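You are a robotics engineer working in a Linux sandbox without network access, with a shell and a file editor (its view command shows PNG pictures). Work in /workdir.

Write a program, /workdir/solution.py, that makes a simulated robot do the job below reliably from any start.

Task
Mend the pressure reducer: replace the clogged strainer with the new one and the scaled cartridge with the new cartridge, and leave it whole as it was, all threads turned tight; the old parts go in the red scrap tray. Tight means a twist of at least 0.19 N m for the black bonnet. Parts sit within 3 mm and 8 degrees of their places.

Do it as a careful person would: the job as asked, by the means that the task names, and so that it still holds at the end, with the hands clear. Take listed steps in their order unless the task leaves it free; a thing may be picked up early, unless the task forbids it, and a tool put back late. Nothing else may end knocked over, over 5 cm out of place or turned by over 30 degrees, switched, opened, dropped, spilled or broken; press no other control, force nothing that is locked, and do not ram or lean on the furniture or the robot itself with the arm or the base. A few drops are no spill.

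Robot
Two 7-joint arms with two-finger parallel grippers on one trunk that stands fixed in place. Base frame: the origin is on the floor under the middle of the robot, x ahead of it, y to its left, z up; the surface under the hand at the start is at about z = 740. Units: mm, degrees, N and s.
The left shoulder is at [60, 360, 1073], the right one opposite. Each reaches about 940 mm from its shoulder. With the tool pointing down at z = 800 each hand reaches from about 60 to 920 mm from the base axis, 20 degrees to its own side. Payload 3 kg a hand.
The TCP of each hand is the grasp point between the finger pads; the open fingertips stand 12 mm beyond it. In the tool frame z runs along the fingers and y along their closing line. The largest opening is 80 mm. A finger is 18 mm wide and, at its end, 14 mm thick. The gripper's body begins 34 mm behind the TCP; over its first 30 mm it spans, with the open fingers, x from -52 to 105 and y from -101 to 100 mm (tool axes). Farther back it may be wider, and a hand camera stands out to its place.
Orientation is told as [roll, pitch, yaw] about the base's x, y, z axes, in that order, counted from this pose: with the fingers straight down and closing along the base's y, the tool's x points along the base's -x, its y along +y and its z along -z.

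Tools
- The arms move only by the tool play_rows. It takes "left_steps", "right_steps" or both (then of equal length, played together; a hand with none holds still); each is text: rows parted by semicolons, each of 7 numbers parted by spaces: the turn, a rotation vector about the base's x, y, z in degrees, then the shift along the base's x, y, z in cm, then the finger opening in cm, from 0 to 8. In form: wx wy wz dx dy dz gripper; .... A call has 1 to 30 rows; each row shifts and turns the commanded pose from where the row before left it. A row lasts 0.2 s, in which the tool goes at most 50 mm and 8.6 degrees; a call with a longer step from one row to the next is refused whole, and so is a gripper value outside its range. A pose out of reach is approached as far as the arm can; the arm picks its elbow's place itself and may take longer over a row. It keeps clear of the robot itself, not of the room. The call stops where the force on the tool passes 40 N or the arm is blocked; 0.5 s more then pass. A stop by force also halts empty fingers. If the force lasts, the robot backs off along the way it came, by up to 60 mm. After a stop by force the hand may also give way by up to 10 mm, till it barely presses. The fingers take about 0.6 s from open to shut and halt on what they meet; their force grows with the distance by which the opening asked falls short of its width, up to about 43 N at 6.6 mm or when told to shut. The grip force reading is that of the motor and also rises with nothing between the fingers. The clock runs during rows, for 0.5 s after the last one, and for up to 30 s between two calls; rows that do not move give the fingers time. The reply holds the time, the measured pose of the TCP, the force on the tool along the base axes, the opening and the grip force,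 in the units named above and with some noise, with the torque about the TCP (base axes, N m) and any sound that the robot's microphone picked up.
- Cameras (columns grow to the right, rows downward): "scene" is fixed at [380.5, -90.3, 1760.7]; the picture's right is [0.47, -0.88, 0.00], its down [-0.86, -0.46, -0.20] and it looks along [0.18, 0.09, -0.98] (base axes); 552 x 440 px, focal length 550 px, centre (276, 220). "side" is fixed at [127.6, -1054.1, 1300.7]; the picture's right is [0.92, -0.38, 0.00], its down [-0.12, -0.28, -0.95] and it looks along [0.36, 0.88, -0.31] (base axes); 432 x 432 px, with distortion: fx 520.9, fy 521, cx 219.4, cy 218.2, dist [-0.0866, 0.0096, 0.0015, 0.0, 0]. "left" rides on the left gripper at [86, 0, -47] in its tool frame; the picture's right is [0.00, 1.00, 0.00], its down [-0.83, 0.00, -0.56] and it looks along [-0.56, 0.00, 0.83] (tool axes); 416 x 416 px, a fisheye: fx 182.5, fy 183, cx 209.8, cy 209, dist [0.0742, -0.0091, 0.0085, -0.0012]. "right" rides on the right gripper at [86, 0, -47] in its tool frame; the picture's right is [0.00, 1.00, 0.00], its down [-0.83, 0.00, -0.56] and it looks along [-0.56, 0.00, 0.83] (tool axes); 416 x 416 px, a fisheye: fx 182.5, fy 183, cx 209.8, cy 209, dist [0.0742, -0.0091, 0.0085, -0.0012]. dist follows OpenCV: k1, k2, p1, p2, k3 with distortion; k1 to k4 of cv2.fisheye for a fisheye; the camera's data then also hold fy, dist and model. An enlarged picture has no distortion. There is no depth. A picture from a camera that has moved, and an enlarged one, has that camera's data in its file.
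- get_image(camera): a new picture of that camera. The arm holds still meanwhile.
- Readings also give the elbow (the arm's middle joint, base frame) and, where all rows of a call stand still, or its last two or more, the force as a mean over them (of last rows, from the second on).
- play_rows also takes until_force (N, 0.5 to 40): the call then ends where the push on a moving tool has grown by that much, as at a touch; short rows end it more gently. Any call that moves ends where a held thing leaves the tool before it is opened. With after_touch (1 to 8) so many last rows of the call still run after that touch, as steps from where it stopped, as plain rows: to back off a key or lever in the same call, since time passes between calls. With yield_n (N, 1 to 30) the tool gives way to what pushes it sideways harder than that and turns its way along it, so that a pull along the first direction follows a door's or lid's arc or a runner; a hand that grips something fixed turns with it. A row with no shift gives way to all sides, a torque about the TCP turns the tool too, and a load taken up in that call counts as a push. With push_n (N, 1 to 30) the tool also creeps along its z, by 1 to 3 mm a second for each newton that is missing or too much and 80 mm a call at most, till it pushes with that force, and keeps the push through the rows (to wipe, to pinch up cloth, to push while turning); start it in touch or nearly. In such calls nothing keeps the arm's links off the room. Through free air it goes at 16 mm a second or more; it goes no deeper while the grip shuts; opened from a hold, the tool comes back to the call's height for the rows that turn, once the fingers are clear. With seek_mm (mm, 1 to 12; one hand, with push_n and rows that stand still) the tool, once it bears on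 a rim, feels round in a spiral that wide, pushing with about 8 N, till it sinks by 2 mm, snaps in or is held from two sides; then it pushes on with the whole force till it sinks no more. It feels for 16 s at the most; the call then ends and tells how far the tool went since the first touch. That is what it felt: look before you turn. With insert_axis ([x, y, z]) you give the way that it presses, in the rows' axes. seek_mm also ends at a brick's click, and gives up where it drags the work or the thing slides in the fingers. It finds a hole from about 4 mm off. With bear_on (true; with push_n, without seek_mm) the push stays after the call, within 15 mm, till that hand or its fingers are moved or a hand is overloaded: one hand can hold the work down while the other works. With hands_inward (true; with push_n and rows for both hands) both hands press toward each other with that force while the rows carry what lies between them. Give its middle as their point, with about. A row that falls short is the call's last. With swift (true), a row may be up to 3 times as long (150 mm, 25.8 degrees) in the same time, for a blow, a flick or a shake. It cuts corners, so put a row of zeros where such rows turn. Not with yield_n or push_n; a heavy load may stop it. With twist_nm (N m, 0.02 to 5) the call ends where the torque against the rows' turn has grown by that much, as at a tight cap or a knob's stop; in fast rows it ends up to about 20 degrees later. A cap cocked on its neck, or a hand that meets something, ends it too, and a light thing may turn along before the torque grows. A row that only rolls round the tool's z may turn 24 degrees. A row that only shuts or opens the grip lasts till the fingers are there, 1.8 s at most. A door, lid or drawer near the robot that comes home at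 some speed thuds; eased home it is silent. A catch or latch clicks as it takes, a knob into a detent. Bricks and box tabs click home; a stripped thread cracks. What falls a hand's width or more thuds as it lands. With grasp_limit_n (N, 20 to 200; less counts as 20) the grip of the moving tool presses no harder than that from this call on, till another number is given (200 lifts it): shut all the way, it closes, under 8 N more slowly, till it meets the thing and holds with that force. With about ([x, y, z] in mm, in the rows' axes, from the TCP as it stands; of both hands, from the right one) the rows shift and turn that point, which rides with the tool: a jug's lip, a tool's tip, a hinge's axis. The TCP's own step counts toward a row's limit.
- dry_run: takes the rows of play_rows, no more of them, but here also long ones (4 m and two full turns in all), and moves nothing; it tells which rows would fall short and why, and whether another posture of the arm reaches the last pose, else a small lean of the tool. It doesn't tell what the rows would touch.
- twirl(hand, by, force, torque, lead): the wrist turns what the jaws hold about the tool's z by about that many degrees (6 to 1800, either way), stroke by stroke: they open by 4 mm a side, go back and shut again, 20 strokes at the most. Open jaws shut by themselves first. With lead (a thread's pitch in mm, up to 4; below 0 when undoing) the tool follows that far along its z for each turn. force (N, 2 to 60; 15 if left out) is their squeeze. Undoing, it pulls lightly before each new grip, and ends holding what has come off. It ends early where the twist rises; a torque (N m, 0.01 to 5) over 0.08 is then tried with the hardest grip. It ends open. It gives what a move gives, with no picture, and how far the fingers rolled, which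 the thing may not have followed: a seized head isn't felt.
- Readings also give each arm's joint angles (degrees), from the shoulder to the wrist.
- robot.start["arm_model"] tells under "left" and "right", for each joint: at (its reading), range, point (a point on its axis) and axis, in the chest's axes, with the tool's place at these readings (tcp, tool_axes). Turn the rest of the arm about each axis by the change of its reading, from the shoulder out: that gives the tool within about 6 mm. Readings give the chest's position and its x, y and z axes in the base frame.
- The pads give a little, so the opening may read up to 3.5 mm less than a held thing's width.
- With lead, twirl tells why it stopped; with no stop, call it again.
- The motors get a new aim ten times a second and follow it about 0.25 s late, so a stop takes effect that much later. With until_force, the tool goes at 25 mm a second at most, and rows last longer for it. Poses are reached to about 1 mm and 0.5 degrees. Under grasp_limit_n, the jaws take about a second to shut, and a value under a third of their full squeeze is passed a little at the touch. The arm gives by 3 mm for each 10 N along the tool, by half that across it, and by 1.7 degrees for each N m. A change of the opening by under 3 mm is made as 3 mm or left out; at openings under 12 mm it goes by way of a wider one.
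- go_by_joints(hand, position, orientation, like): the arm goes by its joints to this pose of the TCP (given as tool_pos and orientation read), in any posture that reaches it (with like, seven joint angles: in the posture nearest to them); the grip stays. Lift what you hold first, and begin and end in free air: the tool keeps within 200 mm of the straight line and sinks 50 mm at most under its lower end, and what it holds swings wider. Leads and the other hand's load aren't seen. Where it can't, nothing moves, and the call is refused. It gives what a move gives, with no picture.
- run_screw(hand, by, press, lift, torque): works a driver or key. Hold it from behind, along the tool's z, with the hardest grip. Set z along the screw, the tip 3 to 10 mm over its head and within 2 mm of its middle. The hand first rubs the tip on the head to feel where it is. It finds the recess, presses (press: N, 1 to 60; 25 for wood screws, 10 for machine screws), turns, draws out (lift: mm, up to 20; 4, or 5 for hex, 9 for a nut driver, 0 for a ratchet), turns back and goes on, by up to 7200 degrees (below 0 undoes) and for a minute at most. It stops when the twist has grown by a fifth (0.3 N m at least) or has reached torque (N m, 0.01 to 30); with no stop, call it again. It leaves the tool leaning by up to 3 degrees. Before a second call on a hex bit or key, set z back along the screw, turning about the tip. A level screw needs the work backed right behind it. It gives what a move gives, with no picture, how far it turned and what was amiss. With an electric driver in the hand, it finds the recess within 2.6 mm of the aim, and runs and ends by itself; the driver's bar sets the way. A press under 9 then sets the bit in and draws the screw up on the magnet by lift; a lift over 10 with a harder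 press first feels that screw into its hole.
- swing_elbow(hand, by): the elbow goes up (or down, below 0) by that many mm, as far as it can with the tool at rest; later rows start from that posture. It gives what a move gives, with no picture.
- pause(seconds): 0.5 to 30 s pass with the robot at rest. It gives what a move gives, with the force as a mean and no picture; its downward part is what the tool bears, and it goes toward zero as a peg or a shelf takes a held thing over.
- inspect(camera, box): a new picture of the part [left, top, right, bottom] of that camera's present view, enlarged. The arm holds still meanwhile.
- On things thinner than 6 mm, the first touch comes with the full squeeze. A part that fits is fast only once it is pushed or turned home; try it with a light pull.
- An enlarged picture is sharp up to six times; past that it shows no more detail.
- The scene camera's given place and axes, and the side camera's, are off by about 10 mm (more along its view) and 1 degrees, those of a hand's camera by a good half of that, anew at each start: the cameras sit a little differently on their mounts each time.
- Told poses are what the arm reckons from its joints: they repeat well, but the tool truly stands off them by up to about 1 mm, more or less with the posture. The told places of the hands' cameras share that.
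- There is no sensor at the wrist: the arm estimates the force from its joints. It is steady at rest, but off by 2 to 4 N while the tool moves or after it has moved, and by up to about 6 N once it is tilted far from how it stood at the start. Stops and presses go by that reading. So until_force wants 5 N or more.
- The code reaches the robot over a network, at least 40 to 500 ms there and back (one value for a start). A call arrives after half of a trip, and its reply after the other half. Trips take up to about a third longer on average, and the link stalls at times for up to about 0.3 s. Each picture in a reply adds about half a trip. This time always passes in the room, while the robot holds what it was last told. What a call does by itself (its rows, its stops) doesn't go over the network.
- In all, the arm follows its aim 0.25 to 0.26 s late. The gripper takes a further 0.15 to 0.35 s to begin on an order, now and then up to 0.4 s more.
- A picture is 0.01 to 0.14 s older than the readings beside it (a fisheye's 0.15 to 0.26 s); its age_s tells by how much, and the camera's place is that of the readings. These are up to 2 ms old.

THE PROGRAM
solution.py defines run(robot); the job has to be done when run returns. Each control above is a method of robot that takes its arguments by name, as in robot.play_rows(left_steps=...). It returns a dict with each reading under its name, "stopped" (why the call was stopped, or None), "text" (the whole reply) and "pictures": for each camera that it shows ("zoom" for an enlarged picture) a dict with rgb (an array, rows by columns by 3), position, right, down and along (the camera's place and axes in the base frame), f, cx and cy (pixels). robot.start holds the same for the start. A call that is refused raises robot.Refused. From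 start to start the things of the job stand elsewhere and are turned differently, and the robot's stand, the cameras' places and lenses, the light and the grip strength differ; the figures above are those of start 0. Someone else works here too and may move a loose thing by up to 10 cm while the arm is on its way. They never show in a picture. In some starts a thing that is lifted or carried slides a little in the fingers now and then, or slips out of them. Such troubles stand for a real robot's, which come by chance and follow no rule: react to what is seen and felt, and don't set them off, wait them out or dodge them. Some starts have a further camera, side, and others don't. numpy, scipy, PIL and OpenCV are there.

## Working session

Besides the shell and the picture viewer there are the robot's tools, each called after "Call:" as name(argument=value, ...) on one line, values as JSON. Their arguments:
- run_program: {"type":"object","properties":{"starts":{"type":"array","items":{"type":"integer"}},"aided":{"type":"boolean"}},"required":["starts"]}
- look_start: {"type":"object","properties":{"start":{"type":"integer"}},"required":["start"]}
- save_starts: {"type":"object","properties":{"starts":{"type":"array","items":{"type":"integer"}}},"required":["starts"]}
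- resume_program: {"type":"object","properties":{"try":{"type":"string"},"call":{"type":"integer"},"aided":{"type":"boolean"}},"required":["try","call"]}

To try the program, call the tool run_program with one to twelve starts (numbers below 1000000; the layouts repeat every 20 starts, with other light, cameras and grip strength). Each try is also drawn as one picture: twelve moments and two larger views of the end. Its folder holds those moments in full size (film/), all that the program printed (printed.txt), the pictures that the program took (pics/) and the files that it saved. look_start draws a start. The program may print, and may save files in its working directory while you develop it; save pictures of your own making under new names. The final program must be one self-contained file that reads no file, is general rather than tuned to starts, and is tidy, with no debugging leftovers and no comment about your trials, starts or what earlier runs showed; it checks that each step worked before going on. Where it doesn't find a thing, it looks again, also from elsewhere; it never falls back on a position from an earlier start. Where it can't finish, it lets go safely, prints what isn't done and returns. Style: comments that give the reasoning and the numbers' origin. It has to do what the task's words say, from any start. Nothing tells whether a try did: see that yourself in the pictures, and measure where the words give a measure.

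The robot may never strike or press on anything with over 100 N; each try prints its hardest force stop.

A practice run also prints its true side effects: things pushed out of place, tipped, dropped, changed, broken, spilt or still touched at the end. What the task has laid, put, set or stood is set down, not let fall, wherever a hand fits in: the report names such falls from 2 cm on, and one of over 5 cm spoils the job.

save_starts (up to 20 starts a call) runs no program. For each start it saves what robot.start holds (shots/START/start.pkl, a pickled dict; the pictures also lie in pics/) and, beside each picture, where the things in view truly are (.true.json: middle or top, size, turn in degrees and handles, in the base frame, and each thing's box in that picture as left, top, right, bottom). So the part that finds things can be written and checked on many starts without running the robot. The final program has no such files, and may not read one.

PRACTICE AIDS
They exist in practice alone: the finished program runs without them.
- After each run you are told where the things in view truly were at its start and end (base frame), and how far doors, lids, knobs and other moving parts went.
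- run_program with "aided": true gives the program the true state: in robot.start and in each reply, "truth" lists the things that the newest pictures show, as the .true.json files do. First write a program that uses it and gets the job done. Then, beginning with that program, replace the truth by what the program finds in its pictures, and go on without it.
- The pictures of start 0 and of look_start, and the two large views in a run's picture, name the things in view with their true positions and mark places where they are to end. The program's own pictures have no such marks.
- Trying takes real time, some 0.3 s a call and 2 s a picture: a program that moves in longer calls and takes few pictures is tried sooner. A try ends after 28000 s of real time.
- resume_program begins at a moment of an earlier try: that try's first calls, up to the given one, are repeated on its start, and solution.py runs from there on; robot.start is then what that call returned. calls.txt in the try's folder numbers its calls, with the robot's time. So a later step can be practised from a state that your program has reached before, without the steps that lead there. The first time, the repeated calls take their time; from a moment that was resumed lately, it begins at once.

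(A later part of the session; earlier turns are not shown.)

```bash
        for view in self.views(last.centre):
            others = self.others(name)
            for guess in (last, self.seated(name, 4), *suggestions(view, part, ground, AXES[::2], 4)):
                if (view.likeness(guess, others) or 0) > 0.1:
                    body, score = identify(self.zoom(guess), part, guess, others)
                    if score > SURE + 0.07:
                        self.things[name] = body
                        del self.lost[name]
                        return True
        return False

    def find_lost(self):
        while self.lost:
            name, last = next(iter(self.lost.items()))
            if not self.find(name):
                if not self.in_valve(last) and not self.in_tray(last):
                    raise GiveUp(f'the {name} is nowhere to be seen')
                self.things[name] = self.lost.pop(name)   # it has gone nowhere else, so it is hidden there
            # A part that went astray may have knocked the top one off the valve.
            stack = [other for other in self.things if other in PARTS and other not in self.loose()]
            if stack and name not in stack and not self.held:
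                self.lose(max(stack, key=lambda other: self.things[other].centre[2]))

    def find_tray(self):
        bench = self.bench
        for view in self.views(bench.tray.centre if bench.tray else bench.centre):
            if tray := fit_tray(view, bench.ground, self.others(None)):
                bench.tray = tray
                return
        raise GiveUp('the scrap tray is nowhere to be seen')

    def find_bonnet(self):
        """From 340 mm up, above all that stands on the bench, over the middle and then to the sides."""
        part = PARTS['bonnet']
        ground = lattice(np.arange(300, 850, 4), np.arange(-500, 500, 4), [NOMINAL_BENCH + part.seat])
        for x, y in ((620, -30), (560, 130), (560, -200), (700, 60)):
            self.arm.go([x, y, NOMINAL_BENCH + 340], [0, 0, 0], step=35)
            wide = self.wide()
            for guess in suggestions(wide, part, ground, [UP], 3) if self.mat is not None else []:
                view = self.zoom(guess)
                body, score = fit(view, guess, [], frame(unit(guess.centre - view.eye)) @ np.diag([14, 14, 40]), 1)
                if score > SURE:
                    return view, body
        raise GiveUp('the pressure reducer is nowhere to be seen')

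    def find_valve(self):
        """Gives the point of the bench under the valve. Seeing the bonnet from many sides tells that,
        and how the camera truly sits."""
        view, bonnet = self.find_bonnet()
        sightings = [(view, bonnet.centre)]
        # Turns tell the camera's place across the tool, leans along it. The last number is the distance.
        for *angles, away in ((0, 0, 0, 190), (0, 0, -50, 130), (30, 0, 0, 130), (-30, 0, 0, 130), (0, 0, 0, 85),
                              (0, 0, 60, 110), (0, 0, 120, 110), (0, 0, 180, 110)):
            self.arm.go(bonnet.centre - away * attitude(angles)[:, 2], angles)
            view = self.zoom(bonnet)
            seen, score = fit(view, bonnet, [], np.diag([12, 12, 12]), 1)
            if score > SURE:
                sightings.append((view, seen.centre))
                self.mount, centre = calibrate(sightings)
                bonnet = Body.about(BONNET, centre, UP)
        if len(sightings) < 7:
            raise GiveUp('the camera could not be calibrated')
        return bonnet.foot - UP * PARTS['bonnet'].seat

    def choose(self, poses, room, shape):
        """The best pose that is clear and in reach, or None. A short turn of the wrist counts a little."""
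        now = self.arm.aim_angles[2]
        poses = [Pose(pos, angles, cost + 0.02 * abs(angles[2] - now) + 0.01 * abs(angles[2])) for pos, angles, cost in poses]
        for _, pose in itertools.islice(ranked(poses, room, shape), 60):
            if self.arm.reaches(pose.pos, pose.angles):
                return pose
        return None

    def feel_bench(self):
        """The camera tells heights to 2 mm, and the fingertips have no more than that to spare. So they
        touch the mat, where the pads give by 0.5 mm, and all heights are corrected by what they feel."""
        arm, bench = self.arm, self.bench
        arm.opening = 20
        poses = [Pose(spot + 22 * UP, np.array([0, 0, yaw]), cost) for spot, cost in bench.spots() for yaw in (0, 90)]
        if pose := self.choose(poses, bench.room(self.things.values()), hand_shape(arm.opening) + 8 * UP):
            self.travel(pose.pos, pose.angles)
            touched = arm.go(pose.pos - 16 * UP, step=1, until_force=6)
            rise = UP * (arm.pos[2] - 11.5 - bench.level)
            arm.go(pose.pos)
            if touched and abs(rise[2]) < 4.5:
                self.mount[:3] += rise @ self.last_wide.told
                bench.centre, bench.ground = bench.centre + rise, bench.ground + rise
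                self.things = {name: body.carried(np.eye(3), rise) for name, body in self.things.items()}
                return
        raise Trouble('the bench could not be felt')

    def survey(self):
        """Maps the bench. Nothing is taken apart unless all that the job needs is at hand."""
        Arm(self.robot, 'left').go([400, 480, NOMINAL_BENCH + 410], [0, 0, 0], step=35)   # out of the way
        centre, views = self.find_valve(), []
        for vantage in reversed(VANTAGES[:4]):
            self.arm.go([*self.arm.aim[:2], centre[2] + vantage[2]], [0, 0, 0])
            self.arm.go(centre + vantage, step=30)
            views.append(self.wide())
        self.bench = bench = Bench(centre, views)
        self.things = {name: self.seated(name) for name in PARTS if name not in NEW}
        self.things['valve'] = Body(VALVE, centre + UP * VALVE_FOOT)
        self.things['pipes'] = Body.about(PIPES, centre + UP * PIPES_HEIGHT, direction(90, bench.pipe_heading))
        self.find_tray()
        bench.clutter &= within(bench.ground, *bench.tray, TRAY_HALF) < -14
        for name in NEW:
            self.lost[name] = Body(PARTS[name].solid, centre)
            if not self.find(name):
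                raise GiveUp(f'the {name} is nowhere to be seen')
            bench.explain(self.things[name])
        self.feel_bench()


# -------------------------------------------------------------------------------------------- job

# The steps in the leaflet's order. Within a stage, a step that has come undone is done again.
STAGES = [[('take off', name) for name in ('bonnet', 'spring plate', 'spring', 'slip ring')] + [('scrap', name) for name in OLD],
          [('fit', name) for name in (*NEW, 'slip ring', 'spring', 'spring plate', 'bonnet')] + [('tighten', 'bonnet')],
          [('scrap', name) for name in OLD]]


class Job(Scene):
    def __init__(self, robot):
        super().__init__(robot)
        self.stages, self.tight = list(STAGES), False
        self.fit_grip = False   # whether the held part was taken upright, by its hold

    # Planning

    def room_for(self, body, without=None):
        """The room without the body itself, and without the valve if it stands in that."""
        stacked = body.upright and self.in_valve(body)
        return self.bench.room([other for other in self.things.values() if other is not body and other is not without
                                and not (stacked and self.in_valve(other))])

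    def placings(self, point):
        """Poses that stand the held part on that point, as nearly upright as the bench lets the gripper
        lean. A lean under 2 degrees is mere noise."""
        lean, floor = lean_of(self.in_hand.axis), self.bench.level - point[2]
        for pitch in np.linspace(lean if abs(lean) > 2 else 0, 0, 40):
            rot = attitude([0, pitch, 0])
            body = self.in_hand.carried(rot, 0)
            rise = max(body.solid.rest(body.axis) - body.centre[2], floor + 0.2 - (hand_shape(0)[len(GRIPPER):] @ rot[2]).min())
            if rise + (GRIPPER @ rot[2]).min() > floor + 2:
                break
        offset = [-body.foot[0], -body.foot[1], rise]
        return [Pose(point + turn([0, 0, yaw]) @ offset, np.array([0, pitch, yaw]), 0) for yaw in YAWS]

    def setting_shape(self):
        """The hand as it lets go, with its part; all 1 mm up, since the part is meant to touch."""
        return self.shape(opening_for(self.held)) - UP

    def elbow_room(self, extra):
        """How well the hand gets at all the loose parts and into the tray, with extra bodies standing about."""
        wanted = {**self.loose(), **extra}
        wanted.update({name: Body(PARTS[name].solid, end) for name, end in zip(OLD, self.bench.tray_ends()) if name not in wanted})
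        bodies = {*self.things.values(), *wanted.values()}
        merits = [next(ranked(grasps(name, body), self.bench.room(bodies - {body}), hand_shape(opening_for(name))), [-100])[0]
                  for name, body in wanted.items()]
        return np.minimum(merits, 11).sum()

    def parking_place(self):
        """A point of the mat, and a pose for it, that leave the hand room at this part and the others."""
        bench, shape = self.bench, self.setting_shape()
        room, ample = bench.room(self.things.values()), self.elbow_room({}) + 10.9
        at_centre = self.placings(bench.centre)
        places = []
        for spot, cost in bench.spots():
            poses = [Pose(pos + spot - bench.centre, angles, cost) for pos, angles, _ in at_centre]
            if room.clearance(Body(self.in_hand.solid, spot + UP).skin(61)) > 8:
                places += [(merit, spot, pose) for merit, pose in itertools.islice(ranked(poses, room, shape), 1)]
        places.sort(key=lambda place: -place[0])
        rated = []
        for _, spot, pose in places[:100]:
            left = self.elbow_room({self.held: self.in_hand.carried(attitude(pose.angles), pose.pos)})
            rated.append((left, spot))
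            if left >= ample:
                if chosen := self.choose(self.placings(spot), room, shape):
                    return spot, chosen
        for _, spot in sorted(rated, key=lambda place: -place[0])[:10]:
            if chosen := self.choose(self.placings(spot), room, shape):
                return spot, chosen
        raise GiveUp(f'there is no room for the {self.held} on the mat')

    # Handling

    def hover(self, body, pos):
        """Over a grasp, with the fingertips 13 mm above the part and the camera far enough to see it whole."""
        return pos + UP * max(45, body.skin(61)[:, 2].max() + 25 - pos[2])

    def grasp(self, name, without=None):
        body = self.things[name]
        return self.choose(grasps(name, body), self.room_for(body, without), hand_shape(opening_for(name)))

    def pick(self, name):
        """Takes the part or, if the hand has no room there, a loose one that is in the way."""
        arm, body = self.arm, self.things[name]
        if not (pose := self.grasp(name)):
            for other, neighbour in self.loose().items():
                if other != name and self.grasp(name, without=neighbour) and self.grasp(other):
                    return self.pick(other)
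            raise GiveUp(f'there is no room for the hand at the {name}')
        arm.opening = opening_for(name)
        self.travel(self.hover(body, pose.pos), pose.angles)
        self.glance()
        if not self.measure(name, tilt=3 if body.upright else 6):
            self.lose(name)
            raise Trouble('it is not where it was')
        body = self.things[name]
        alike = [other for other in grasps(name, body) if np.linalg.norm(other.angles - pose.angles) < 4]
        if not (pose := next(ranked(alike, self.room_for(body), hand_shape(arm.opening)), [0, None])[1]):
            raise Trouble('it needs another grasp')
        arm.go([*pose.pos[:2], arm.aim[2]], pose.angles)
        if arm.go(pose.pos, step=4, until_force=8):
            if arm.pos[2] > pose.pos[2] + 2.5:
                self.lose(name)
                raise Trouble('the fingers met something')
            arm.go(arm.pos + 1.2 * UP, pose.angles)
        x, y, z = ((body.skin(1) - pose.pos) @ attitude(pose.angles)).T
        self.width = 2 * abs(y[(abs(x) < 9) & (abs(z - PAD) < 9)]).max()
        arm.grip(self.width - 8)
        self.held, self.fit_grip = name, body.upright
        self.in_hand = self.things.pop(name).carried(arm.rot.T, -arm.pos @ arm.rot)
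        if name in REVERSIBLE and self.in_hand.axis[2] > 0:
            self.in_hand = Body.about(body.solid, self.in_hand.centre, -self.in_hand.axis)
        if not self.gripping():
            raise Trouble('the fingers missed it')

    def bring_over(self, pose):
        """Carries the held part over that pose, to 12 mm above all that is under it there."""
        skin = self.in_hand.carried(attitude(pose.angles), pose.pos).skin(23)
        self.travel(pose.pos + UP * (max(0, self.bench.room(self.things.values()).rise(skin)[1]) + 12), pose.angles)

    def lower(self, point):
        """Lowers the held part onto that point until it touches. Gives how far short it ended."""
        arm = self.arm
        self.measure_held()
        pos, angles, _ = min(self.placings(point), key=lambda pose: abs(pose.angles[2] - arm.aim_angles[2]))
        pos = pos + arm.aim - arm.pos
        arm.go([*pos[:2], arm.aim[2] - 5], angles, step=4)
        # At 7.5 mm a second the stop comes within 2 mm, or 6 N, of the touch.
        arm.go(pos - 1.5 * UP, step=1.5, until_force=6)
        return self.height_over(point)

    def height_over(self, point):
        body = self.measure_held()
        return body.centre[2] - body.solid.rest(body.axis) - point[2]

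    def release(self):
        """Takes the load off, lets go, rises, and looks how the part stands."""
        arm, name, body = self.arm, self.held, self.carried()
        arm.go([*arm.aim[:2], max(arm.aim[2], arm.pos[2]) + 0.4])
        arm.grip(opening_for(name))
        self.held, self.things[name] = None, Body(body.solid, body.foot) if body.tilt < 25 else body
        arm.go(self.hover(body, arm.aim))
        if not self.measure(name, (7, 7, 7), 6):
            self.lose(name)

    def park(self):
        spot, pose = self.parking_place()
        self.bring_over(pose)
        self.glance()
        if self.lower(spot) > 6:
            self.bench.clutter |= np.linalg.norm(self.bench.ground - spot, axis=-1) < 15
            raise Trouble('it met something on the way down')
        self.release()

    def scrap(self):
        bench = self.bench
        # If the other part lies in the way, this one is laid on top of it.
        points = [end + UP * over for over in (0, 20, 40) for end in bench.tray_ends()]
        for point in points:
            if pose := self.choose(self.placings(point), bench.room(self.things.values()), self.setting_shape()):
                break
        else:
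            raise GiveUp(f'there is no room for the {self.held} in the tray')
        self.bring_over(pose._replace(pos=pose.pos + UP * TRAY_HEIGHT))
        before = bench.tray_ends()
        self.find_tray()
        if max(min(math.dist(end, old) for old in before) for end in bench.tray_ends()) > 5:
            raise Trouble('the tray has been moved')
        self.glance()
        self.bring_over(pose)
        if self.lower(point) > 15:
            raise Trouble('it met something on the way down')
        self.release()

    def fit(self):
        """Sets the held part in its seat; the bonnet on its thread."""
        name, arm = self.held, self.arm
        part, target = PARTS[name], self.seated(name, THREAD_LENGTH * (name == 'bonnet'))
        if pose := self.choose(self.placings(target.foot), self.room_for(target), hand_shape(opening_for(name))):
            self.bring_over(pose)
            # What guides it is seen from the same posture as the part, so the arm's own error drops out.
            self.measure(part.onto, (3, 3, 3), 1)
            guide = self.things[part.onto]
            seat = np.array([*(guide.foot + guide.axis * guide.solid.height)[:2], target.foot[2]])
            short = self.lower(seat)
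            if short > part.doubt:
                arm.play([[0] * 6] * 5, push_n=5, seek_mm=2.5, insert_axis=[0, 0, -1])
                short = self.height_over(seat)
            if short <= part.doubt:
                self.release()
                return
        print(f'{name}: it does not go home as it is held')
        self.park()

    def on_thread(self, body):
        return self.in_valve(body) and body.tilt < 5 and body.foot[2] < self.seated('bonnet', THREAD_LENGTH + 2.5).foot[2]

    def regrip(self, yaw, opening, **options):
        arm = self.arm
        arm.grip(self.width + 12)
        arm.go(angles=[0, 0, arm.aim_angles[2]])
        arm.go(angles=[0, 0, yaw], swing=22)
        arm.grip(opening, **options)

    def stroke(self, yaw, **options):
        """Turns the bonnet, following its thread."""
        arm = self.arm
        return arm.go(arm.aim + UP * THREAD_PITCH * (yaw - arm.aim_angles[2]) / 360, [0, 0, yaw], **options)

    def unscrew(self):
        """Turns the bonnet out as far as its height asks for; a light pull then tells that it is free."""
        arm = self.arm
        loose = self.seated('bonnet', THREAD_LENGTH).foot[2]
        for _ in range(3):
            goal = arm.aim[2] + max(loose - self.measure_held().foot[2], 0) + 0.4
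            while arm.aim[2] < goal:
                self.regrip(YAWS[0], self.width - 8)
                self.stroke(YAWS[-1], swing=15)
            pos, angles = arm.aim, arm.aim_angles
            if not arm.go(pos + 10 * UP, step=2, until_force=10):
                return
            arm.go(pos, angles)
        raise GiveUp('the bonnet does not come off')

    def take_off(self):
        if self.held == 'bonnet' and self.on_thread(self.carried()):
            self.unscrew()
        self.park()

    def tighten(self):
        """Turns the bonnet home. Under a squeeze of 28 N the pads slip at 0.6 N m and so spare the thread."""
        arm = self.arm
        for _ in range(14):
            self.regrip(140, 0, grasp_limit_n=28)
            if self.stroke(-40, swing=12, twist_nm=0.3):
                # The twist is reckoned from the joints, so it is compared with that of the open hand.
                self.regrip(96, self.width + 12)
                arm.go(angles=[0, 0, 90], swing=3)
                idle = arm.torque[2]
                arm.grip(0)
                twists = []
                for yaw in range(84, 47, -6):
                    arm.go(angles=[0, 0, yaw], swing=3)
                    twists.append(arm.torque[2] - idle)
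                if np.median(twists) > 0.25 and self.measure_held().foot[2] < self.seated('bonnet', 1.5).foot[2]:
                    self.tight = True
                    self.release()
                    return
        raise GiveUp('the bonnet does not turn tight')

    # The whole

    def is_done(self, verb, name):
        """Whether the part was last seen as that step leaves it."""
        body = self.things.get(name)
        if body is None:
            return False
        if verb == 'take off':
            return body.upright and not self.in_valve(body)
        if verb == 'scrap':
            return self.in_tray(body)
        if name == 'bonnet':
            return self.on_thread(body) and (self.tight or verb == 'fit')
        off = body.foot - self.seated(name).foot
        return abs(off[2]) < PARTS[name].doubt and np.linalg.norm(off[:2]) < 4 and body.tilt < 7

    def recover(self):
        """After a trouble: opens fingers that hold nothing or can't lift it, and rises."""
        arm = self.arm
        arm.read(self.robot.pause(seconds=2))
        if self.held and (not self.gripping() or self.held == 'bonnet' and self.on_thread(self.carried())):
            self.lost[self.held], self.held = self.carried(), None
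        if not self.held:
            arm.grip(min(80, max(arm.opening, arm.gap + 20)))
        arm.go(arm.aim + 30 * UP, step=8)

    def work_through(self, steps):
        """Works on the first step that isn't done till all are, with up to 15 goes to spare."""
        doing = {'take off': self.take_off, 'scrap': self.scrap, 'fit': self.fit, 'tighten': self.tighten}
        for _ in range(len(steps) + 16):
            try:
                self.find_lost()
                verb, name = next((step for step in steps if not self.is_done(*step)), (None, None))
                if verb is None:
                    return
                if not self.held:
                    self.pick(name)
                # A part that lay, or was only in the way, is first stood on the mat.
                doing[verb]() if self.held == name and self.fit_grip else self.park()
                self.doubted.clear()
            except Trouble as trouble:
                print(f'Trouble: {trouble}')
                self.recover()
        raise GiveUp('it keeps going wrong')

    def mend(self):
        self.survey()
        while self.stages:
            if len(self.stages) == 1:
                for name in OLD:
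                    self.lose(name)   # they are looked at once more
            self.work_through(self.stages[0])
            del self.stages[0]

    def withdraw(self):
        """Sets down what the hand still holds, on the mat or else right where it is, and lifts the hand clear."""
        arm = self.arm
        with contextlib.suppress(Trouble, GiveUp):
            if self.held and self.gripping() and not (self.held == 'bonnet' and self.on_thread(self.carried())):
                self.park()
        with contextlib.suppress(Trouble):
            if self.held:
                if self.gripping():
                    arm.go([*arm.aim[:2], self.bench.level + 12], step=2, until_force=6)
                arm.grip(opening_for(self.held))
        with contextlib.suppress(Trouble):
            arm.go([*arm.aim[:2], max(arm.aim[2], NOMINAL_BENCH + 300)])


def run(robot):
    job = Job(robot)
    try:
        job.mend()
        print('Done.')
    except (GiveUp, Trouble, robot.Refused) as reason:
        left = [step for stage in job.stages[:2] for step in stage if stage is not job.stages[0] or not job.is_done(*step)]
        print(f'Stopped: {reason}. Not done:', ', '.join(f'{verb} the {name}' for verb, name in left))
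    job.withdraw()
E
python - <<'E'
s=open('p1.py').read()
s=s.replace("import functools\n","import contextlib\nimport functools\n")
s=s.replace('''def unit(v):''','''class Trouble(Exception):
    """A step went wrong in a way that a new look and another go can mend."""


class GiveUp(Exception):
    """The job can't be finished."""


def unit(v):''',1)
s=s.replace("REVERSIBLE = (","OLD, NEW = ('old cartridge', 'old strainer'), ('new strainer', 'new cartridge')\nREVERSIBLE = (")
open('p1.py','w').write(s)
s=open('dbg.py').read()
s=s.replace("_wrap(Job, 'view', _keep)","_wrap(Scene, 'view', _keep)")
s=s.replace("'scrap', 'install', 'tighten'","'scrap', 'fit', 'feel_bench', 'tighten'")
s=s.replace("_wrap(Job, 'parking_spot', lambda job, r: log('  spot', r - job.bench.centre, 'cpu', _state['cpu']))","_wrap(Job, 'parking_place', lambda job, r: log('  spot', r[0] - job.bench.centre, r[1].angles, 'cpu', _state['cpu']))\n_wrap(Job, 'find', lambda job, r, n: log('  found', r, 'cpu', _state['cpu']))")
s=s.replace("_wrap(Job, 'ranked', lambda job, r, *a: _state.update(rank=r[0] if r else None))","_wrap(Job, 'choose', lambda job, r, poses, room, shape: log('    chose', *((r.pos, r.angles, 'cost', float(r.cost), 'clear', room.clearance(r.pos + shape @ attitude(r.angles).T)) if r else ('NONE',))))")
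s=s.replace("_wrap(Job, 'travel', before=lambda job, pos, angles: log('    travel', np.array(pos), np.array(angles), 'clear', _state.get('rank') and _state['rank'][0]))\n","")
s=s.replace("if k == 'dry_run': log","if k == 'dry_run' and 'every row' not in r['text']: log")
s=s.replace("bare=j.bench.bare","bare=j.bench.mat & ~j.bench.clutter")
s=s.replace("    b, sc = _fit(view, guess, others, span, tilt)","    b, sc = _fit(view, guess, others, span, tilt)\n    if not hasattr(view, 'index'): return b, sc")
s=s.replace("'tilt', round(b.tilt, 1)","'tilt', round(b.tilt, 1), *(('hd', round(math.degrees(math.atan2(b.axis[1], b.axis[0])))) if b.tilt > 12 else ())")
open('dbg.py','w').write(s)
E
cd ..; ./build.sh; python -m pyflakes sol.py
```

```text
python3.13: No module named pyflakes
```

```bash
cd /workdir; ls; ls dev dev/src; wc -l dev/src/*.py; cat dev/build.sh; cat dev/src/p1.py
```

```text
__pycache__
dev
mont.py
pics
runs
shots
solution.py
start0
dev:
a1.py
ba.py
ba2.py
build.sh
col.py
colours.pkl
data.py
e1.py
e10.py
e2.py
e3.py
e4.py
e5.py
e6.py
e7.py
e8.py
e9.py
hough.py
lib0.py
maps.py
models.py
mounts.pkl
moves.py
out.pkl
p1_old.py
p2_old.py
show.py
sight.pkl
sol.py
springs.pkl
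src
t1.py
t10.py
t2.py
t3.py
t4.py
t5.py
t6.py
t7.py
t8.py
t9.py
vis.py

dev/src:
dbg.py
p1.py
p2.py
x1.py
   84 dev/src/dbg.py
  523 dev/src/p1.py
  824 dev/src/p2.py
   36 dev/src/x1.py
 1467 total
#!/bin/sh
cd /workdir/dev/src
if [ "$1" = clean ]; then cat p1.py p2.py > /workdir/solution.py; else cat p1.py p2.py dbg.py $1 > /workdir/solution.py; fi
cat p1.py p2.py > /workdir/dev/sol.py
python -m py_compile /workdir/solution.py && python -m pyflakes /workdir/dev/sol.py 2>/dev/null
"""Mends the pressure reducer with the right arm and its hand camera.

The leaflet gives the order: bonnet, spring with its plate and slip ring come off and are stood on
the mat, the old cartridge and strainer go in the scrap tray, and the valve is built up again with
the new ones. Every part is a turned shape, so one routine finds them all: colour gives a rough
place and the edges of the known outline give the exact one, on the bench and in the fingers.

Units are mm, degrees and N. Places are in the base frame; a "height" counts from the bench top.
"""
import contextlib
import functools
import heapq
import itertools
import math
from collections import namedtuple

import cv2
import numpy as np
from scipy import ndimage, optimize
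from scipy.spatial.transform import Rotation

UP = np.array([0.0, 0.0, 1.0])
DOWN = np.diag([-1.0, 1.0, -1.0])   # the tool's axes at orientation [0, 0, 0]
NOMINAL_BENCH = 740.0               # from the task; it only starts the search and is then measured


class Trouble(Exception):
    """A step went wrong in a way that a new look and another go can mend."""


class GiveUp(Exception):
    """The job can't be finished."""


def unit(v):
    return v / np.maximum(np.linalg.norm(v, axis=-1, keepdims=True), 1e-9)


def turn(degrees):
    return Rotation.from_rotvec(degrees, degrees=True).as_matrix()


def attitude(angles):
    """The tool's axes for [roll, pitch, yaw]."""
    return Rotation.from_euler('xyz', angles, degrees=True).as_matrix() @ DOWN


def frame(axis):
    """Some right-handed axes whose third is the given one."""
    x = unit(np.cross([0, 1, 0] if abs(axis[1]) < 0.9 else [1, 0, 0], axis))
    return np.column_stack([x, np.cross(axis, x), axis])


def direction(tilt, heading):
    tilt, heading = math.radians(tilt), math.radians(heading)
    return np.array([math.sin(tilt) * math.cos(heading), math.sin(tilt) * math.sin(heading), math.cos(tilt)])


def angle(a, b):
    return math.degrees(math.acos(np.clip(a @ b, -1, 1)))


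def lattice(*axes):
    return np.stack(np.meshgrid(*axes, indexing='ij'), -1).reshape(-1, len(axes))


def within(points, centre, heading, half):
    """How far inside a level rectangle the points lie; below zero outside it."""
    ways = np.column_stack([direction(90, heading), direction(90, heading + 90)])
    return (half - abs((points - centre) @ ways)).min(-1)


def disc(radius):
    return cv2.getStructuringElement(cv2.MORPH_ELLIPSE, (2 * int(radius) + 1,) * 2)


def sample(image, uv):
    """The image between its pixels, zero outside. remap limits a map's sides, hence the folding."""
    flat = uv.reshape(-1, 2).astype(np.float32)
    folded = np.pad(flat, ((0, 1024 - len(flat) % 1024), (0, 0))).reshape(-1, 1024, 2)
    values = cv2.remap(image, folded, None, cv2.INTER_LINEAR)
    return values.reshape(-1, *image.shape[2:])[:len(flat)].reshape(*uv.shape[:-1], *image.shape[2:])


# ------------------------------------------------------------------------------------------ parts

# Ranges of log(red / green), log(blue / green) and log(brightest), each counted from the mat's own
# colour, which takes out the lamp and the camera's cast. They span each paint from light to shade.
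COLOURS = {
    'green': [((-0.5, 0.13), (-0.8, 0.16), (-1.1, 0.6))],
    'black': [((-9, 9), (-9, 9), (-9, -0.55)), ((0.14, 0.5), (-0.35, 0.5), (-9, 0.1))],   # and its grey sheen
    'brass': [((0.27, 0.66), (-9, -0.25), (-1.2, 9))],
    'yellow': [((0.3, 0.6), (-9, -0.4), (-0.8, 9))],
    'red': [((0.8, 9), (-1.1, 0.4), (-1.2, 9))],
    'brown': [((0.52, 0.95), (-1.3, -0.05), (-1.3, 0.65))],
    'white': [((0.13, 0.42), (-0.1, 0.32), (0.05, 9))],
    'blue': [((-9, 0.2), (0.38, 9), (-1.4, 9))],
    'dull': [((-0.3, 0.5), (-0.9, 0.3), (-1.0, 9))],   # mesh and scale, which look much like the mat
}


class Solid:
    """A turned shape. The outline runs from the foot up the outside as (radius, z, colour to the next)."""

    CELL = 0.2

    def __init__(self, outline):
        self.rz = np.array([corner[:2] for corner in outline], float)
        self.radius, self.height = self.rz.max(0)
        section = np.zeros((int(self.height / self.CELL) + 5, int(self.radius / self.CELL) + 4), np.uint8)
        cv2.fillPoly(section, [np.round(self.rz / self.CELL + [0, 1]).astype(np.int32)], 1)
        # Shrunk by a cell, so that a point on the skin does not hide itself.
        self.section = cv2.erode(section, np.ones((3, 3), np.uint8), borderType=cv2.BORDER_REFLECT) > 0
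        skin, paint = [], []
        for (*start, colour), (*end, _) in zip(outline, outline[1:]):
            for r, z in np.linspace(start, end, int(math.dist(start, end) / 0.6) + 2):
                skin.append(self.circle(r, z, 0.6))
                paint += [colour] * len(skin[-1])
        self.skin, self.paint = np.vstack(skin), np.array(paint)
        self.colours = sorted(set(paint) - {''})

    @staticmethod
    def circle(r, z, step):
        around = np.linspace(0, 2 * math.pi, int(2 * math.pi * r / step), endpoint=False)
        return np.column_stack([r * np.cos(around), r * np.sin(around), np.full(len(around), z)])

    def inside(self, points):
        rows, columns = self.section.shape
        r = np.minimum(np.hypot(points[..., 0], points[..., 1]) / self.CELL + 0.5, columns - 1)
        z = np.clip(points[..., 2] / self.CELL + 1.5, 0, rows - 1)
        return self.section[z.astype(int), r.astype(int)]

    def rest(self, axis):
        """How high its middle lies when it touches a level top with its axis so."""
        r, z = self.rz.T
        return np.max(r * math.hypot(*axis[:2]) - (z - self.height / 2) * axis[2])

    def edges(self, eye, step):
        """Points and tangents of its rims, and of its flanks as seen from the eye (own axes)."""
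        points = [self.circle(r, z, step) for r, z in self.rz]
        tangents = [unit(np.cross(UP, rim)) for rim in points]
        bearing, away = math.atan2(eye[1], eye[0]), math.hypot(eye[0], eye[1])
        for (r0, z0), (r1, z1) in zip(self.rz, self.rz[1:]):
            if z1 - z0 < 2:
                continue
            reach = r0 + (r1 - r0) / (z1 - z0) * (eye[2] - z0)
            if abs(reach) < away:
                for side in (bearing + math.acos(reach / away), bearing - math.acos(reach / away)):
                    ends = np.array([[r * math.cos(side), r * math.sin(side), z] for r, z in ((r0, z0), (r1, z1))])
                    points.append(np.linspace(*ends, int((z1 - z0) / step) + 2)[1:-1])
                    tangents.append(np.tile(unit(ends[1] - ends[0]), (len(points[-1]), 1)))
        return np.vstack(points), np.vstack(tangents)

    @functools.cache
    def template(self, polar):
        """Its look from far off at this angle to its axis, as (colour, places, weight of each).

        Places lie along and across the axis from its middle. Each colour counts for the part where
        it belongs and against it just outside, so that a big patch of that colour scores little.
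        """
        points = self.skin - [0, 0, self.height / 2]
        order = np.argsort(points @ direction(polar, 0))
        half = int(math.hypot(self.radius, self.height / 2)) + 8
        cells = np.round(np.column_stack([points @ direction(polar - 90, 0), points[:, 1]])).astype(int) + half
        picture = np.full((2 * half + 1,) * 2, '-', self.paint.dtype)
        picture[tuple(cells[order].T)] = self.paint[order]
        gap, nearest = ndimage.distance_transform_edt(picture == '-', return_indices=True)
        inner = {c: np.argwhere(picture == c) for c in self.colours if np.sum(picture == c) > 25}
        total = sum(math.sqrt(len(cells)) for cells in inner.values())
        marks = []
        for colour, cells in inner.items():
            outer = np.argwhere((gap > 1.5) & (gap < 5) & (picture[tuple(nearest)] == colour))
            share = math.sqrt(len(cells)) / total
            for places, weight in ((cells, share), (outer, -0.7 * share)):
                if len(places) > 10 and (weight > 0 or colour != 'dull'):
                    places = np.random.default_rng(0).permutation(places)[:40] - half
                    marks.append((colour, places.astype(np.float32), weight / len(places)))
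        return marks


class Body:
    """A solid at a place: the middle of its foot and the way from there to its top."""

    def __init__(self, solid, foot, axis=UP):
        self.solid, self.foot, self.axis = solid, np.array(foot, float), np.array(axis, float)
        self.rot = frame(self.axis)
        self.centre = self.foot + self.axis * solid.height / 2
        self.tilt = angle(self.axis, UP)
        self.upright = self.tilt < 12

    @classmethod
    def about(cls, solid, centre, axis):
        return cls(solid, centre - axis * solid.height / 2, axis)

    def inside(self, points):
        return self.solid.inside((points - self.foot) @ self.rot)

    def skin(self, every):
        return self.foot + self.solid.skin[::every] @ self.rot.T

    def nudged(self, change):
        """Shifted by the first three numbers and tipped about its middle by the last two."""
        return Body.about(self.solid, self.centre + change[:3], turn(self.rot[:, :2] @ change[3:]) @ self.axis)

    def carried(self, rot, shift):
        return Body(self.solid, rot @ self.foot + shift, rot @ self.axis)


# The outlines were measured in enlarged pictures from the hand camera, to about 0.2 mm.
def strainer(mesh, flange):
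    return Solid([(0, 0, mesh), (14.2, 1.1, mesh), (14.2, 30, flange), (19, 30.3, flange), (19, 38.6, flange),
                  (13.3, 39, flange), (12.1, 37.8, ''), (12.1, 30, ''), (0, 30, '')])


def cartridge(barrel, metal):
    return Solid([(0, 0, barrel), (11.6, 1.5, barrel), (11.6, 34, 'black'), (19, 34.5, 'black'), (19, 39.5, 'black'),
                  (13.9, 40, metal), (14, 42, metal), (13, 43, metal), (7.6, 43, metal), (7.6, 57.5, metal),
                  (6.1, 59, metal), (0, 59, '')])


BONNET = Solid([(0, 0, 'black'), (24.4, 0.2, 'black'), (24.7, 32.8, 'black'), (21.8, 36, 'black'), (18.1, 36, 'black'),
                (18.1, 85, 'black'), (16.1, 87, 'black'), (6.8, 87, 'brass'), (6.7, 92, 'brass'), (4, 92.4, 'brass'),
                (3.9, 101.6, 'brass'), (0, 102, '')])
RING = Solid([(14.5, 0.7, 'yellow'), (19, 0.4, 'yellow'), (19, 7.6, 'yellow'), (15.3, 8, 'yellow'),
              (14.5, 7.2, 'yellow'), (14.5, 0.7, '')])
SPRING = Solid([(0, 0, 'red'), (12, 2.5, 'red'), (12, 38, 'red'), (8.6, 38.2, ''), (8.6, 3, ''), (0, 3, '')])
PLATE = Solid([(0, 0, 'brass'), (6, 0, 'brass'), (7.4, 1.4, 'brass'), (7.4, 7, 'brass'), (12.4, 7.3, 'brass'),
               (12.5, 10, 'brass'), (11.5, 11, 'brass'), (7, 11, 'brass'), (7, 21, 'brass'), (6, 22, 'brass'), (0, 22, '')])
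VALVE = Solid([(0, 0, 'brass'), (22.8, 0, 'brass'), (23, 38, 'brass'), (21, 40, 'brass'), (19.5, 40, 'brass'),
               (19.5, 51, 'brass'), (18.5, 52, 'brass'), (16.2, 52, 'brass'), (15, 50.7, ''), (15, 36, ''), (0, 36, '')])
PIPES = Solid([(0, 0, ''), (11, 0, ''), (11, 39, ''), (18, 39, ''), (18, 55, ''), (14.5, 55, ''), (14.5, 139, ''),
               (18, 139, ''), (18, 155, ''), (11, 155, ''), (11, 194, ''), (0, 194, '')])
VALVE_FOOT, PIPES_HEIGHT = 22, 42
BASE_HALF, BASE_HEIGHT = np.array([92, 37]), 6            # the blue plate under the valve
TRAY_HALF, TRAY_HEIGHT, TRAY_FLOOR = np.array([57.5, 45]), 28, 4
THREAD_PITCH, THREAD_LENGTH = 2, 7

# key: the colour that it is sought by. seat: the height of its foot in the whole valve, and onto: what
# guides it there. hold: how far up from its foot the fingers end, 2 mm over what is wider or under it.
# waist: where it is taken when it has fallen over. doubt: how far off a measured height may be; the
# spring's open coils fit a turned outline only loosely.
Part = namedtuple('Part', 'solid key seat onto hold waist doubt')
PARTS = {
    'bonnet': Part(BONNET, 'black', 66, 'valve', 61, 72, 2.5),
    'spring plate': Part(PLATE, 'brass', 125, 'spring', 12.8, 9, 2.5),
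    'spring': Part(SPRING, 'red', 92, 'new cartridge', 27, 20, 5),
    'slip ring': Part(RING, 'yellow', 89, 'new cartridge', 1.8, 4, 2),
    'old cartridge': Part(cartridge('dull', 'dull'), 'black', 49, 'old strainer', 45, 37, 2.5),
    'old strainer': Part(strainer('brown', 'brown'), 'brown', 44, 'valve', 32, 34, 2.5),
    'new strainer': Part(strainer('dull', 'white'), 'white', 44, 'valve', 32, 34, 2.5),
    'new cartridge': Part(cartridge('blue', 'brass'), 'black', 49, 'new strainer', 45, 37, 2.5),
}
OLD, NEW = ('old cartridge', 'old strainer'), ('new strainer', 'new cartridge')
REVERSIBLE = ('spring', 'slip ring')
# How a part may come to rest: upright, on its head, or on a side of its outline's hull.
AXES = [UP, -UP, *(direction(tilt, heading) for tilt in (25, 52, 80, 95, 120) for heading in range(0, 360, 15))]


# ----------------------------------------------------------------------------------------- vision

class Hand:
    """Where the fingers and the gripper's body hide things from the camera."""

    def __init__(self, pos, rot, gap):
        self.pos, self.rot, self.gap = pos, rot, gap

    def inside(self, points):
        x, y, z = np.moveaxis((points - self.pos) @ self.rot, -1, 0)
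        out = abs(y) - self.gap / 2
        finger = (abs(x) < 10) & (z < 13) & (out > 0.3 * np.maximum(-z - 14, 0) - 0.5)
        return finger & (out < 15 + np.clip(-z - 3, 0, 14)) | (abs(x) < 24) & (z < -32)


class View:
    """A picture with its camera, corrected by the mount's shift and turn (camera axes)."""

    def __init__(self, picture, mount, hand, mat):
        self.picture, self.hand, self.mat = picture, hand, mat
        self.told = np.column_stack([picture['right'], picture['down'], picture['along']])
        self.eye = picture['position'] + self.told @ mount[:3]
        self.rot = self.told @ turn(mount[3:])
        self.rgb = picture['rgb'].astype(np.float32)
        self.maps = {}

    def project(self, points):
        lens = self.picture
        x, y, z = np.moveaxis((points - self.eye) @ self.rot, -1, 0)
        if lens.get('model') == 'fisheye':
            r = np.maximum(np.hypot(x, y), 1e-9)
            off_axis = np.minimum(np.arctan2(r, z), math.pi / 2)
            scale = off_axis * np.polyval([*lens['dist'][::-1], 1], off_axis ** 2) / r
        else:
            scale = 1 / np.maximum(z, 1)
        return np.stack([lens['f'] * x * scale + lens['cx'] - 0.5,
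                         lens.get('fy', lens['f']) * y * scale + lens['cy'] - 0.5], -1)

    def sees(self, points, others):
        """Which points are in the picture, with neither the hand nor one of the others in front."""
        uv = self.project(points)
        size = np.array(self.rgb.shape[1::-1])
        seen = np.all((uv > 3) & (uv < size - 4), axis=-1)
        if self.picture.get('model') == 'fisheye':
            seen &= np.linalg.norm(uv - size / 2, axis=-1) < size[0] / 2 - 4
        steps = np.concatenate([np.arange(0.5, 8, 0.5), np.arange(8, 90, 2), np.arange(90, 330, 6)])
        toward = self.eye - points
        reach = np.minimum(steps, np.linalg.norm(toward, axis=1, keepdims=True))
        rays = points[:, None] + unit(toward)[:, None] * reach[..., None]
        for other in [*others, self.hand]:
            seen[seen] = ~other.inside(rays[seen]).any(1)
        return seen

    def colour(self, name):
        """How well each pixel fits this colour, from 0 to 1. The 6 keeps dark grain from counting."""
        if 'tones' not in self.maps:
            tone = np.log((cv2.GaussianBlur(self.rgb, (0, 0), 0.6) + 6) / (self.mat + 6)).astype(np.float32)
            self.maps['tones'] = tone[..., 0] - tone[..., 1], tone[..., 2] - tone[..., 1], tone.max(2)
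        if name not in self.maps:
            fits = [[np.clip(0.5 + np.minimum(tone - low, high - tone) / ramp, 0, 1)
                     for tone, (low, high), ramp in zip(self.maps['tones'], ranges, (0.1, 0.15, 0.5))]
                    for ranges in COLOURS[name]]
            self.maps[name] = np.min(fits, 1).max(0)
        return self.maps[name]

    def edge_map(self, blur):
        """Each pixel's edge as a vector at twice its angle. Its length levels off at 1, and the
        slopes are those of log colour, so that a faint rim in the shade counts like a bright one."""
        if blur not in self.maps:
            tone = cv2.GaussianBlur(np.log(self.rgb + 25), (0, 0), blur)
            dx, dy = (cv2.Sobel(tone, cv2.CV_32F, *way, scale=blur / 8) for way in ((1, 0), (0, 1)))
            size = np.sqrt((dx * dx + dy * dy).sum(2))
            doubled = np.dstack([(dx * dx - dy * dy).sum(2), (2 * dx * dy).sum(2)])
            self.maps[blur] = doubled / (size * (size + 0.04) + 1e-9)[..., None]
        return self.maps[blur]

    def outline(self, body, others, step):
        """The body's visible edge points, as pixels, normals, and the pixels' answer to a nudge."""
        points, tangents = body.solid.edges((self.eye - body.foot) @ body.rot, step)
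        points = body.foot + points @ body.rot.T
        seen = self.sees(points, [body, *others])
        points, uv = points[seen], self.project(points[seen])
        along = unit(self.project(points + 0.1 * tangents[seen] @ body.rot.T) - uv)
        moves = [*np.eye(3), *(np.radians(np.cross(way, points - body.centre)) for way in body.rot.T[:2])]
        answer = np.stack([(self.project(points + 0.1 * move) - uv) / 0.1 for move in moves], -1)
        return uv, np.column_stack([along[:, 1], -along[:, 0]]), answer

    def nearest_edges(self, uv, normals, reach):
        """How far along its normal each pixel is from a like edge, and how clear that edge is."""
        if 'soft' not in self.maps:
            self.maps['soft'] = cv2.GaussianBlur(np.sqrt(self.rgb), (0, 0), 0.8)
        steps = np.arange(-reach - 1, reach + 1.01, 0.5)
        line = uv[:, None] + steps[:, None] * normals[:, None]
        tones = sample(self.maps['soft'], line)
        slope = np.linalg.norm(tones[:, 2:] - tones[:, :-2], axis=2)
        before, here, after = slope[:, :-2], slope[:, 1:-1], slope[:, 2:]
        likeness = (sample(self.edge_map(1), line[:, 2:-2]) * doubled(normals)[:, None]).sum(2)
        merit = np.maximum(likeness, 0) * ((here >= before) & (here > after))
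        best = np.arange(len(uv)), np.argmax(merit * np.exp(-(steps[2:-2] / reach) ** 2), 1)
        vertex = 0.25 * (before - after)[best] / np.minimum((before - 2 * here + after)[best], -1e-6)
        return steps[2:-2][best[1]] + np.clip(vertex, -0.25, 0.25), merit[best]

    def likeness(self, body, others):
        """The share of the body's visible skin that has its colour, in the worst of its colours.
        None if too little of it shows to tell."""
        every = len(body.solid.skin) // 700 + 1
        points, paint = body.skin(every), body.solid.paint[::every]
        seen = self.sees(points, [body, *others])
        shares = [sample(self.colour(c), self.project(points[seen & (paint == c)])).mean()
                  for c in body.solid.colours if np.sum(seen & (paint == c)) >= 12]
        return min(shares) if shares else None


def doubled(normals):
    x, y = normals.T
    return np.column_stack([x * x - y * y, 2 * x * y]).astype(np.float32)


def refine(view, body, others, guess, span, tilt, reaches):
    """Draws the outline onto the nearest edges (Gauss-Newton), with a weak pull towards the guess.
    Gives the body and the share of its outline that then lies on an edge."""
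    stiffness = np.diag([0, 0, 0, tilt ** -2, tilt ** -2])
    stiffness[:3, :3] = np.linalg.inv(span @ span.T)
    for reach in reaches:
        uv, normals, answer = view.outline(body, others, 1.5)
        if len(uv) < 30:
            return body, 0
        off, merit = view.nearest_edges(uv, normals, reach)
        slopes = (normals[:, :, None] * answer).sum(1)
        pull = np.concatenate([guess.centre - body.centre, np.degrees(np.cross(body.axis, guess.axis) @ body.rot[:, :2])])
        change = np.zeros(5)
        for _ in range(5):
            # Neighbouring points err alike, so each counts for a third; far ones hardly count.
            weight = merit / 3 / (1 + (3 * (off - slopes @ change) / reach) ** 2) ** 2
            change = np.linalg.solve(slopes.T @ (slopes * weight[:, None]) + stiffness,
                                     slopes.T @ (weight * off) + stiffness @ pull)
        body = body.nudged(change)
    return body, np.mean(merit * np.exp(-0.5 * (off - slopes @ change) ** 2))


def fit(view, guess, others, span, tilt=0.01):
    """The body near the guess that suits the picture best, and how well (0 to 1).

    span holds the half axes of the room to search, tilt is how far it may lean from the guess.
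    """
    uv, normals, answer = view.outline(guess, others, 2.5)
    if len(uv) < 20:
        return guess, 0
    answer = answer[:, :, :3] @ span
    slopes = (normals[:, :, None] * answer).sum(1)
    # The search is spaced by what shows: finely across the view, coarsely along it.
    power, ways = np.linalg.eigh(slopes.T @ slopes / len(uv))
    pixels = np.sqrt(np.maximum(power, 1e-9))
    spacing = 1.3
    while np.prod(2 * (pixels // spacing) + 1) > 9000:
        spacing *= 1.15
    offsets = lattice(*(np.arange(-n, n + 1) * spacing for n in pixels // spacing))
    offsets = offsets[np.linalg.norm(offsets / pixels, axis=1) <= 1]
    shifts = offsets / pixels @ ways.T
    places = uv + (shifts @ answer.reshape(-1, 3).T).reshape(len(shifts), -1, 2)
    scores = (sample(view.edge_map(1 if spacing < 2 else 2), places) * doubled(normals)).sum(2).mean(1)
    reaches = (3, 2, 1.5, 1.5) if tilt < 1 else (5, 4, 3, 2, 1.5, 1.5)
    found = []
    for _ in range(3):
        best = np.argmax(scores)
        start = guess.nudged(np.concatenate([span @ shifts[best], [0, 0]]))
        found.append(refine(view, start, others, guess, span, tilt, reaches))
        scores[np.linalg.norm(offsets - offsets[best], axis=1) < 1.9 * spacing] = -1
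    body, score = max(found, key=lambda result: result[1])
    # Edges alone can be had from clutter; the colours must be right too, in two thirds at least.
    return body, score * min(1, 1.5 * (view.likeness(body, others) or 0))


def colour_scores(view, solid, centres, axis):
    """How much the picture looks like the solid with this axis, at each of the centres."""
    toward = unit(view.eye - centres)
    cosine = np.clip(toward @ axis, -1, 1)
    along = unit(axis - cosine[:, None] * toward + [1e-6, 0, 0])
    uv = view.project(centres)
    ways = np.stack([view.project(centres + way) - uv for way in (along, np.cross(toward, along))], 1)
    polars = 10 * np.round(np.degrees(np.arccos(cosine)) / 10).astype(int)
    scores = np.zeros(len(centres))
    for polar in np.unique(polars):
        these = polars == polar
        for colour, places, weight in solid.template(polar):
            scores[these] += weight * sample(view.colour(colour), uv[these, None] + places @ ways[these]).sum(1)
    return scores


def suggestions(view, part, ground, axes, count, turned=False):
    """The likeliest places by colour alone, of the part resting on the points of ground.
    They lie a radius apart or, with turned, may differ by 30 degrees instead."""
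    solid = part.solid
    size = view.picture['f'] * solid.radius / np.linalg.norm(view.eye - ground, axis=1).min()
    nearby = cv2.blur(view.colour(part.key), (int(2 * size) + 1,) * 2)
    rows = []
    for axis in axes:
        centres = ground + UP * solid.rest(axis)
        centres = centres[sample(nearby, view.project(centres)) > 0.04]
        rows.append(np.column_stack([colour_scores(view, solid, centres, axis), centres, np.tile(axis, (len(centres), 1))]))
    rows = np.vstack(rows)
    bodies = []
    while len(bodies) < count and np.any(rows[:, 0] > 0.25):
        best = rows[np.argmax(rows[:, 0])]
        bodies.append(Body.about(solid, best[1:4], best[4:]))
        rows = rows[np.linalg.norm((rows - best) * [0, 1, 1, 0, *[2 * solid.radius * turned] * 3], axis=1) > solid.radius]
    return bodies


def identify(view, part, guess, others):
    """Like fit, for a part that may lie any way round at about the place of the guess."""
    near = np.arange(-12, 13, 3)
    ground = guess.centre - UP * part.solid.rest(guess.axis) + lattice(near, near, [0])
    guesses = [guess, *suggestions(view, part, ground, AXES, 4, turned=True)]
    return max((fit(view, body, others, np.diag([7, 7, 8]), 6) for body in guesses), key=lambda result: result[1])


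def mat_colour(picture):
    """The middle colour of all that is plainly green (hue 80 to 170 degrees), or None if that is little."""
    green = cv2.inRange(cv2.cvtColor(picture['rgb'], cv2.COLOR_RGB2HSV), (40, 40, 30), (85, 255, 255)) > 0
    return np.median(picture['rgb'][green], 0) if green.mean() > 0.03 else None


def calibrate(sightings):
    """The camera's mount and a point's place, from sightings of that point in many postures."""
    def misfit(unknowns):
        mount, place = unknowns[:6], unknowns[6:]
        # The task puts the mount some 6 mm and 0.6 degrees off, and more along the view.
        errors = [mount / [3, 3, 10, 0.5, 0.5, 0.5]]
        for view, seen in sightings:
            eye = view.picture['position'] + view.told @ mount[:3]
            error = (place - eye) @ view.told @ turn(mount[3:]) - (seen - view.eye) @ view.rot
            errors.append(error / (0.4 + (np.linalg.norm(seen - eye) / 300) ** 2 * np.array([0.3, 0.3, 1.5])))
        return np.concatenate(errors)

    unknowns = optimize.least_squares(misfit, [0] * 6 + list(sightings[-1][1]), loss='soft_l1', f_scale=2).x
    return unknowns[:6], unknowns[6:]


Tray = namedtuple('Tray', 'centre heading')


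def fit_tray(view, ground, others):
    """The tray over the reddest part of the ground, or None if that isn't shaped like it."""
    rim = ground + UP * TRAY_HEIGHT
    red = sample(view.colour('red'), view.project(rim))
    middle = rim.reshape(-1, 3)[np.argmax(cv2.blur(red, (21, 21)))]
    near = np.linalg.norm(rim - middle, axis=-1) < 100
    near[near] = view.sees(rim[near], others)
    rim, red = rim[near], red[near]
    below = (rim - view.eye) / (view.eye[2] - middle[2])

    def covered(place):
        # Sight lines are followed from the rim down to the foot, which is 5 mm smaller all round.
        depth = [within(rim + below * TRAY_HEIGHT * share, [*place[:2], 0], place[2], TRAY_HALF - 5 * share)
                 for share in (0, 0.5, 1)]
        return np.clip(0.5 + np.max(depth, 0) / 6, 0, 1)

    if len(red) < 800:
        return None
    place = min((optimize.least_squares(lambda place: covered(place) - red, [*middle[:2], heading])
                 for heading in (10, 55, 100, 145)), key=lambda result: result.cost).x
    if abs(covered(place) - red).sum() < 0.35 * covered(place).sum():
        return Tray(np.array([*place[:2], middle[2] - TRAY_HEIGHT]), place[2])
    return None
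```

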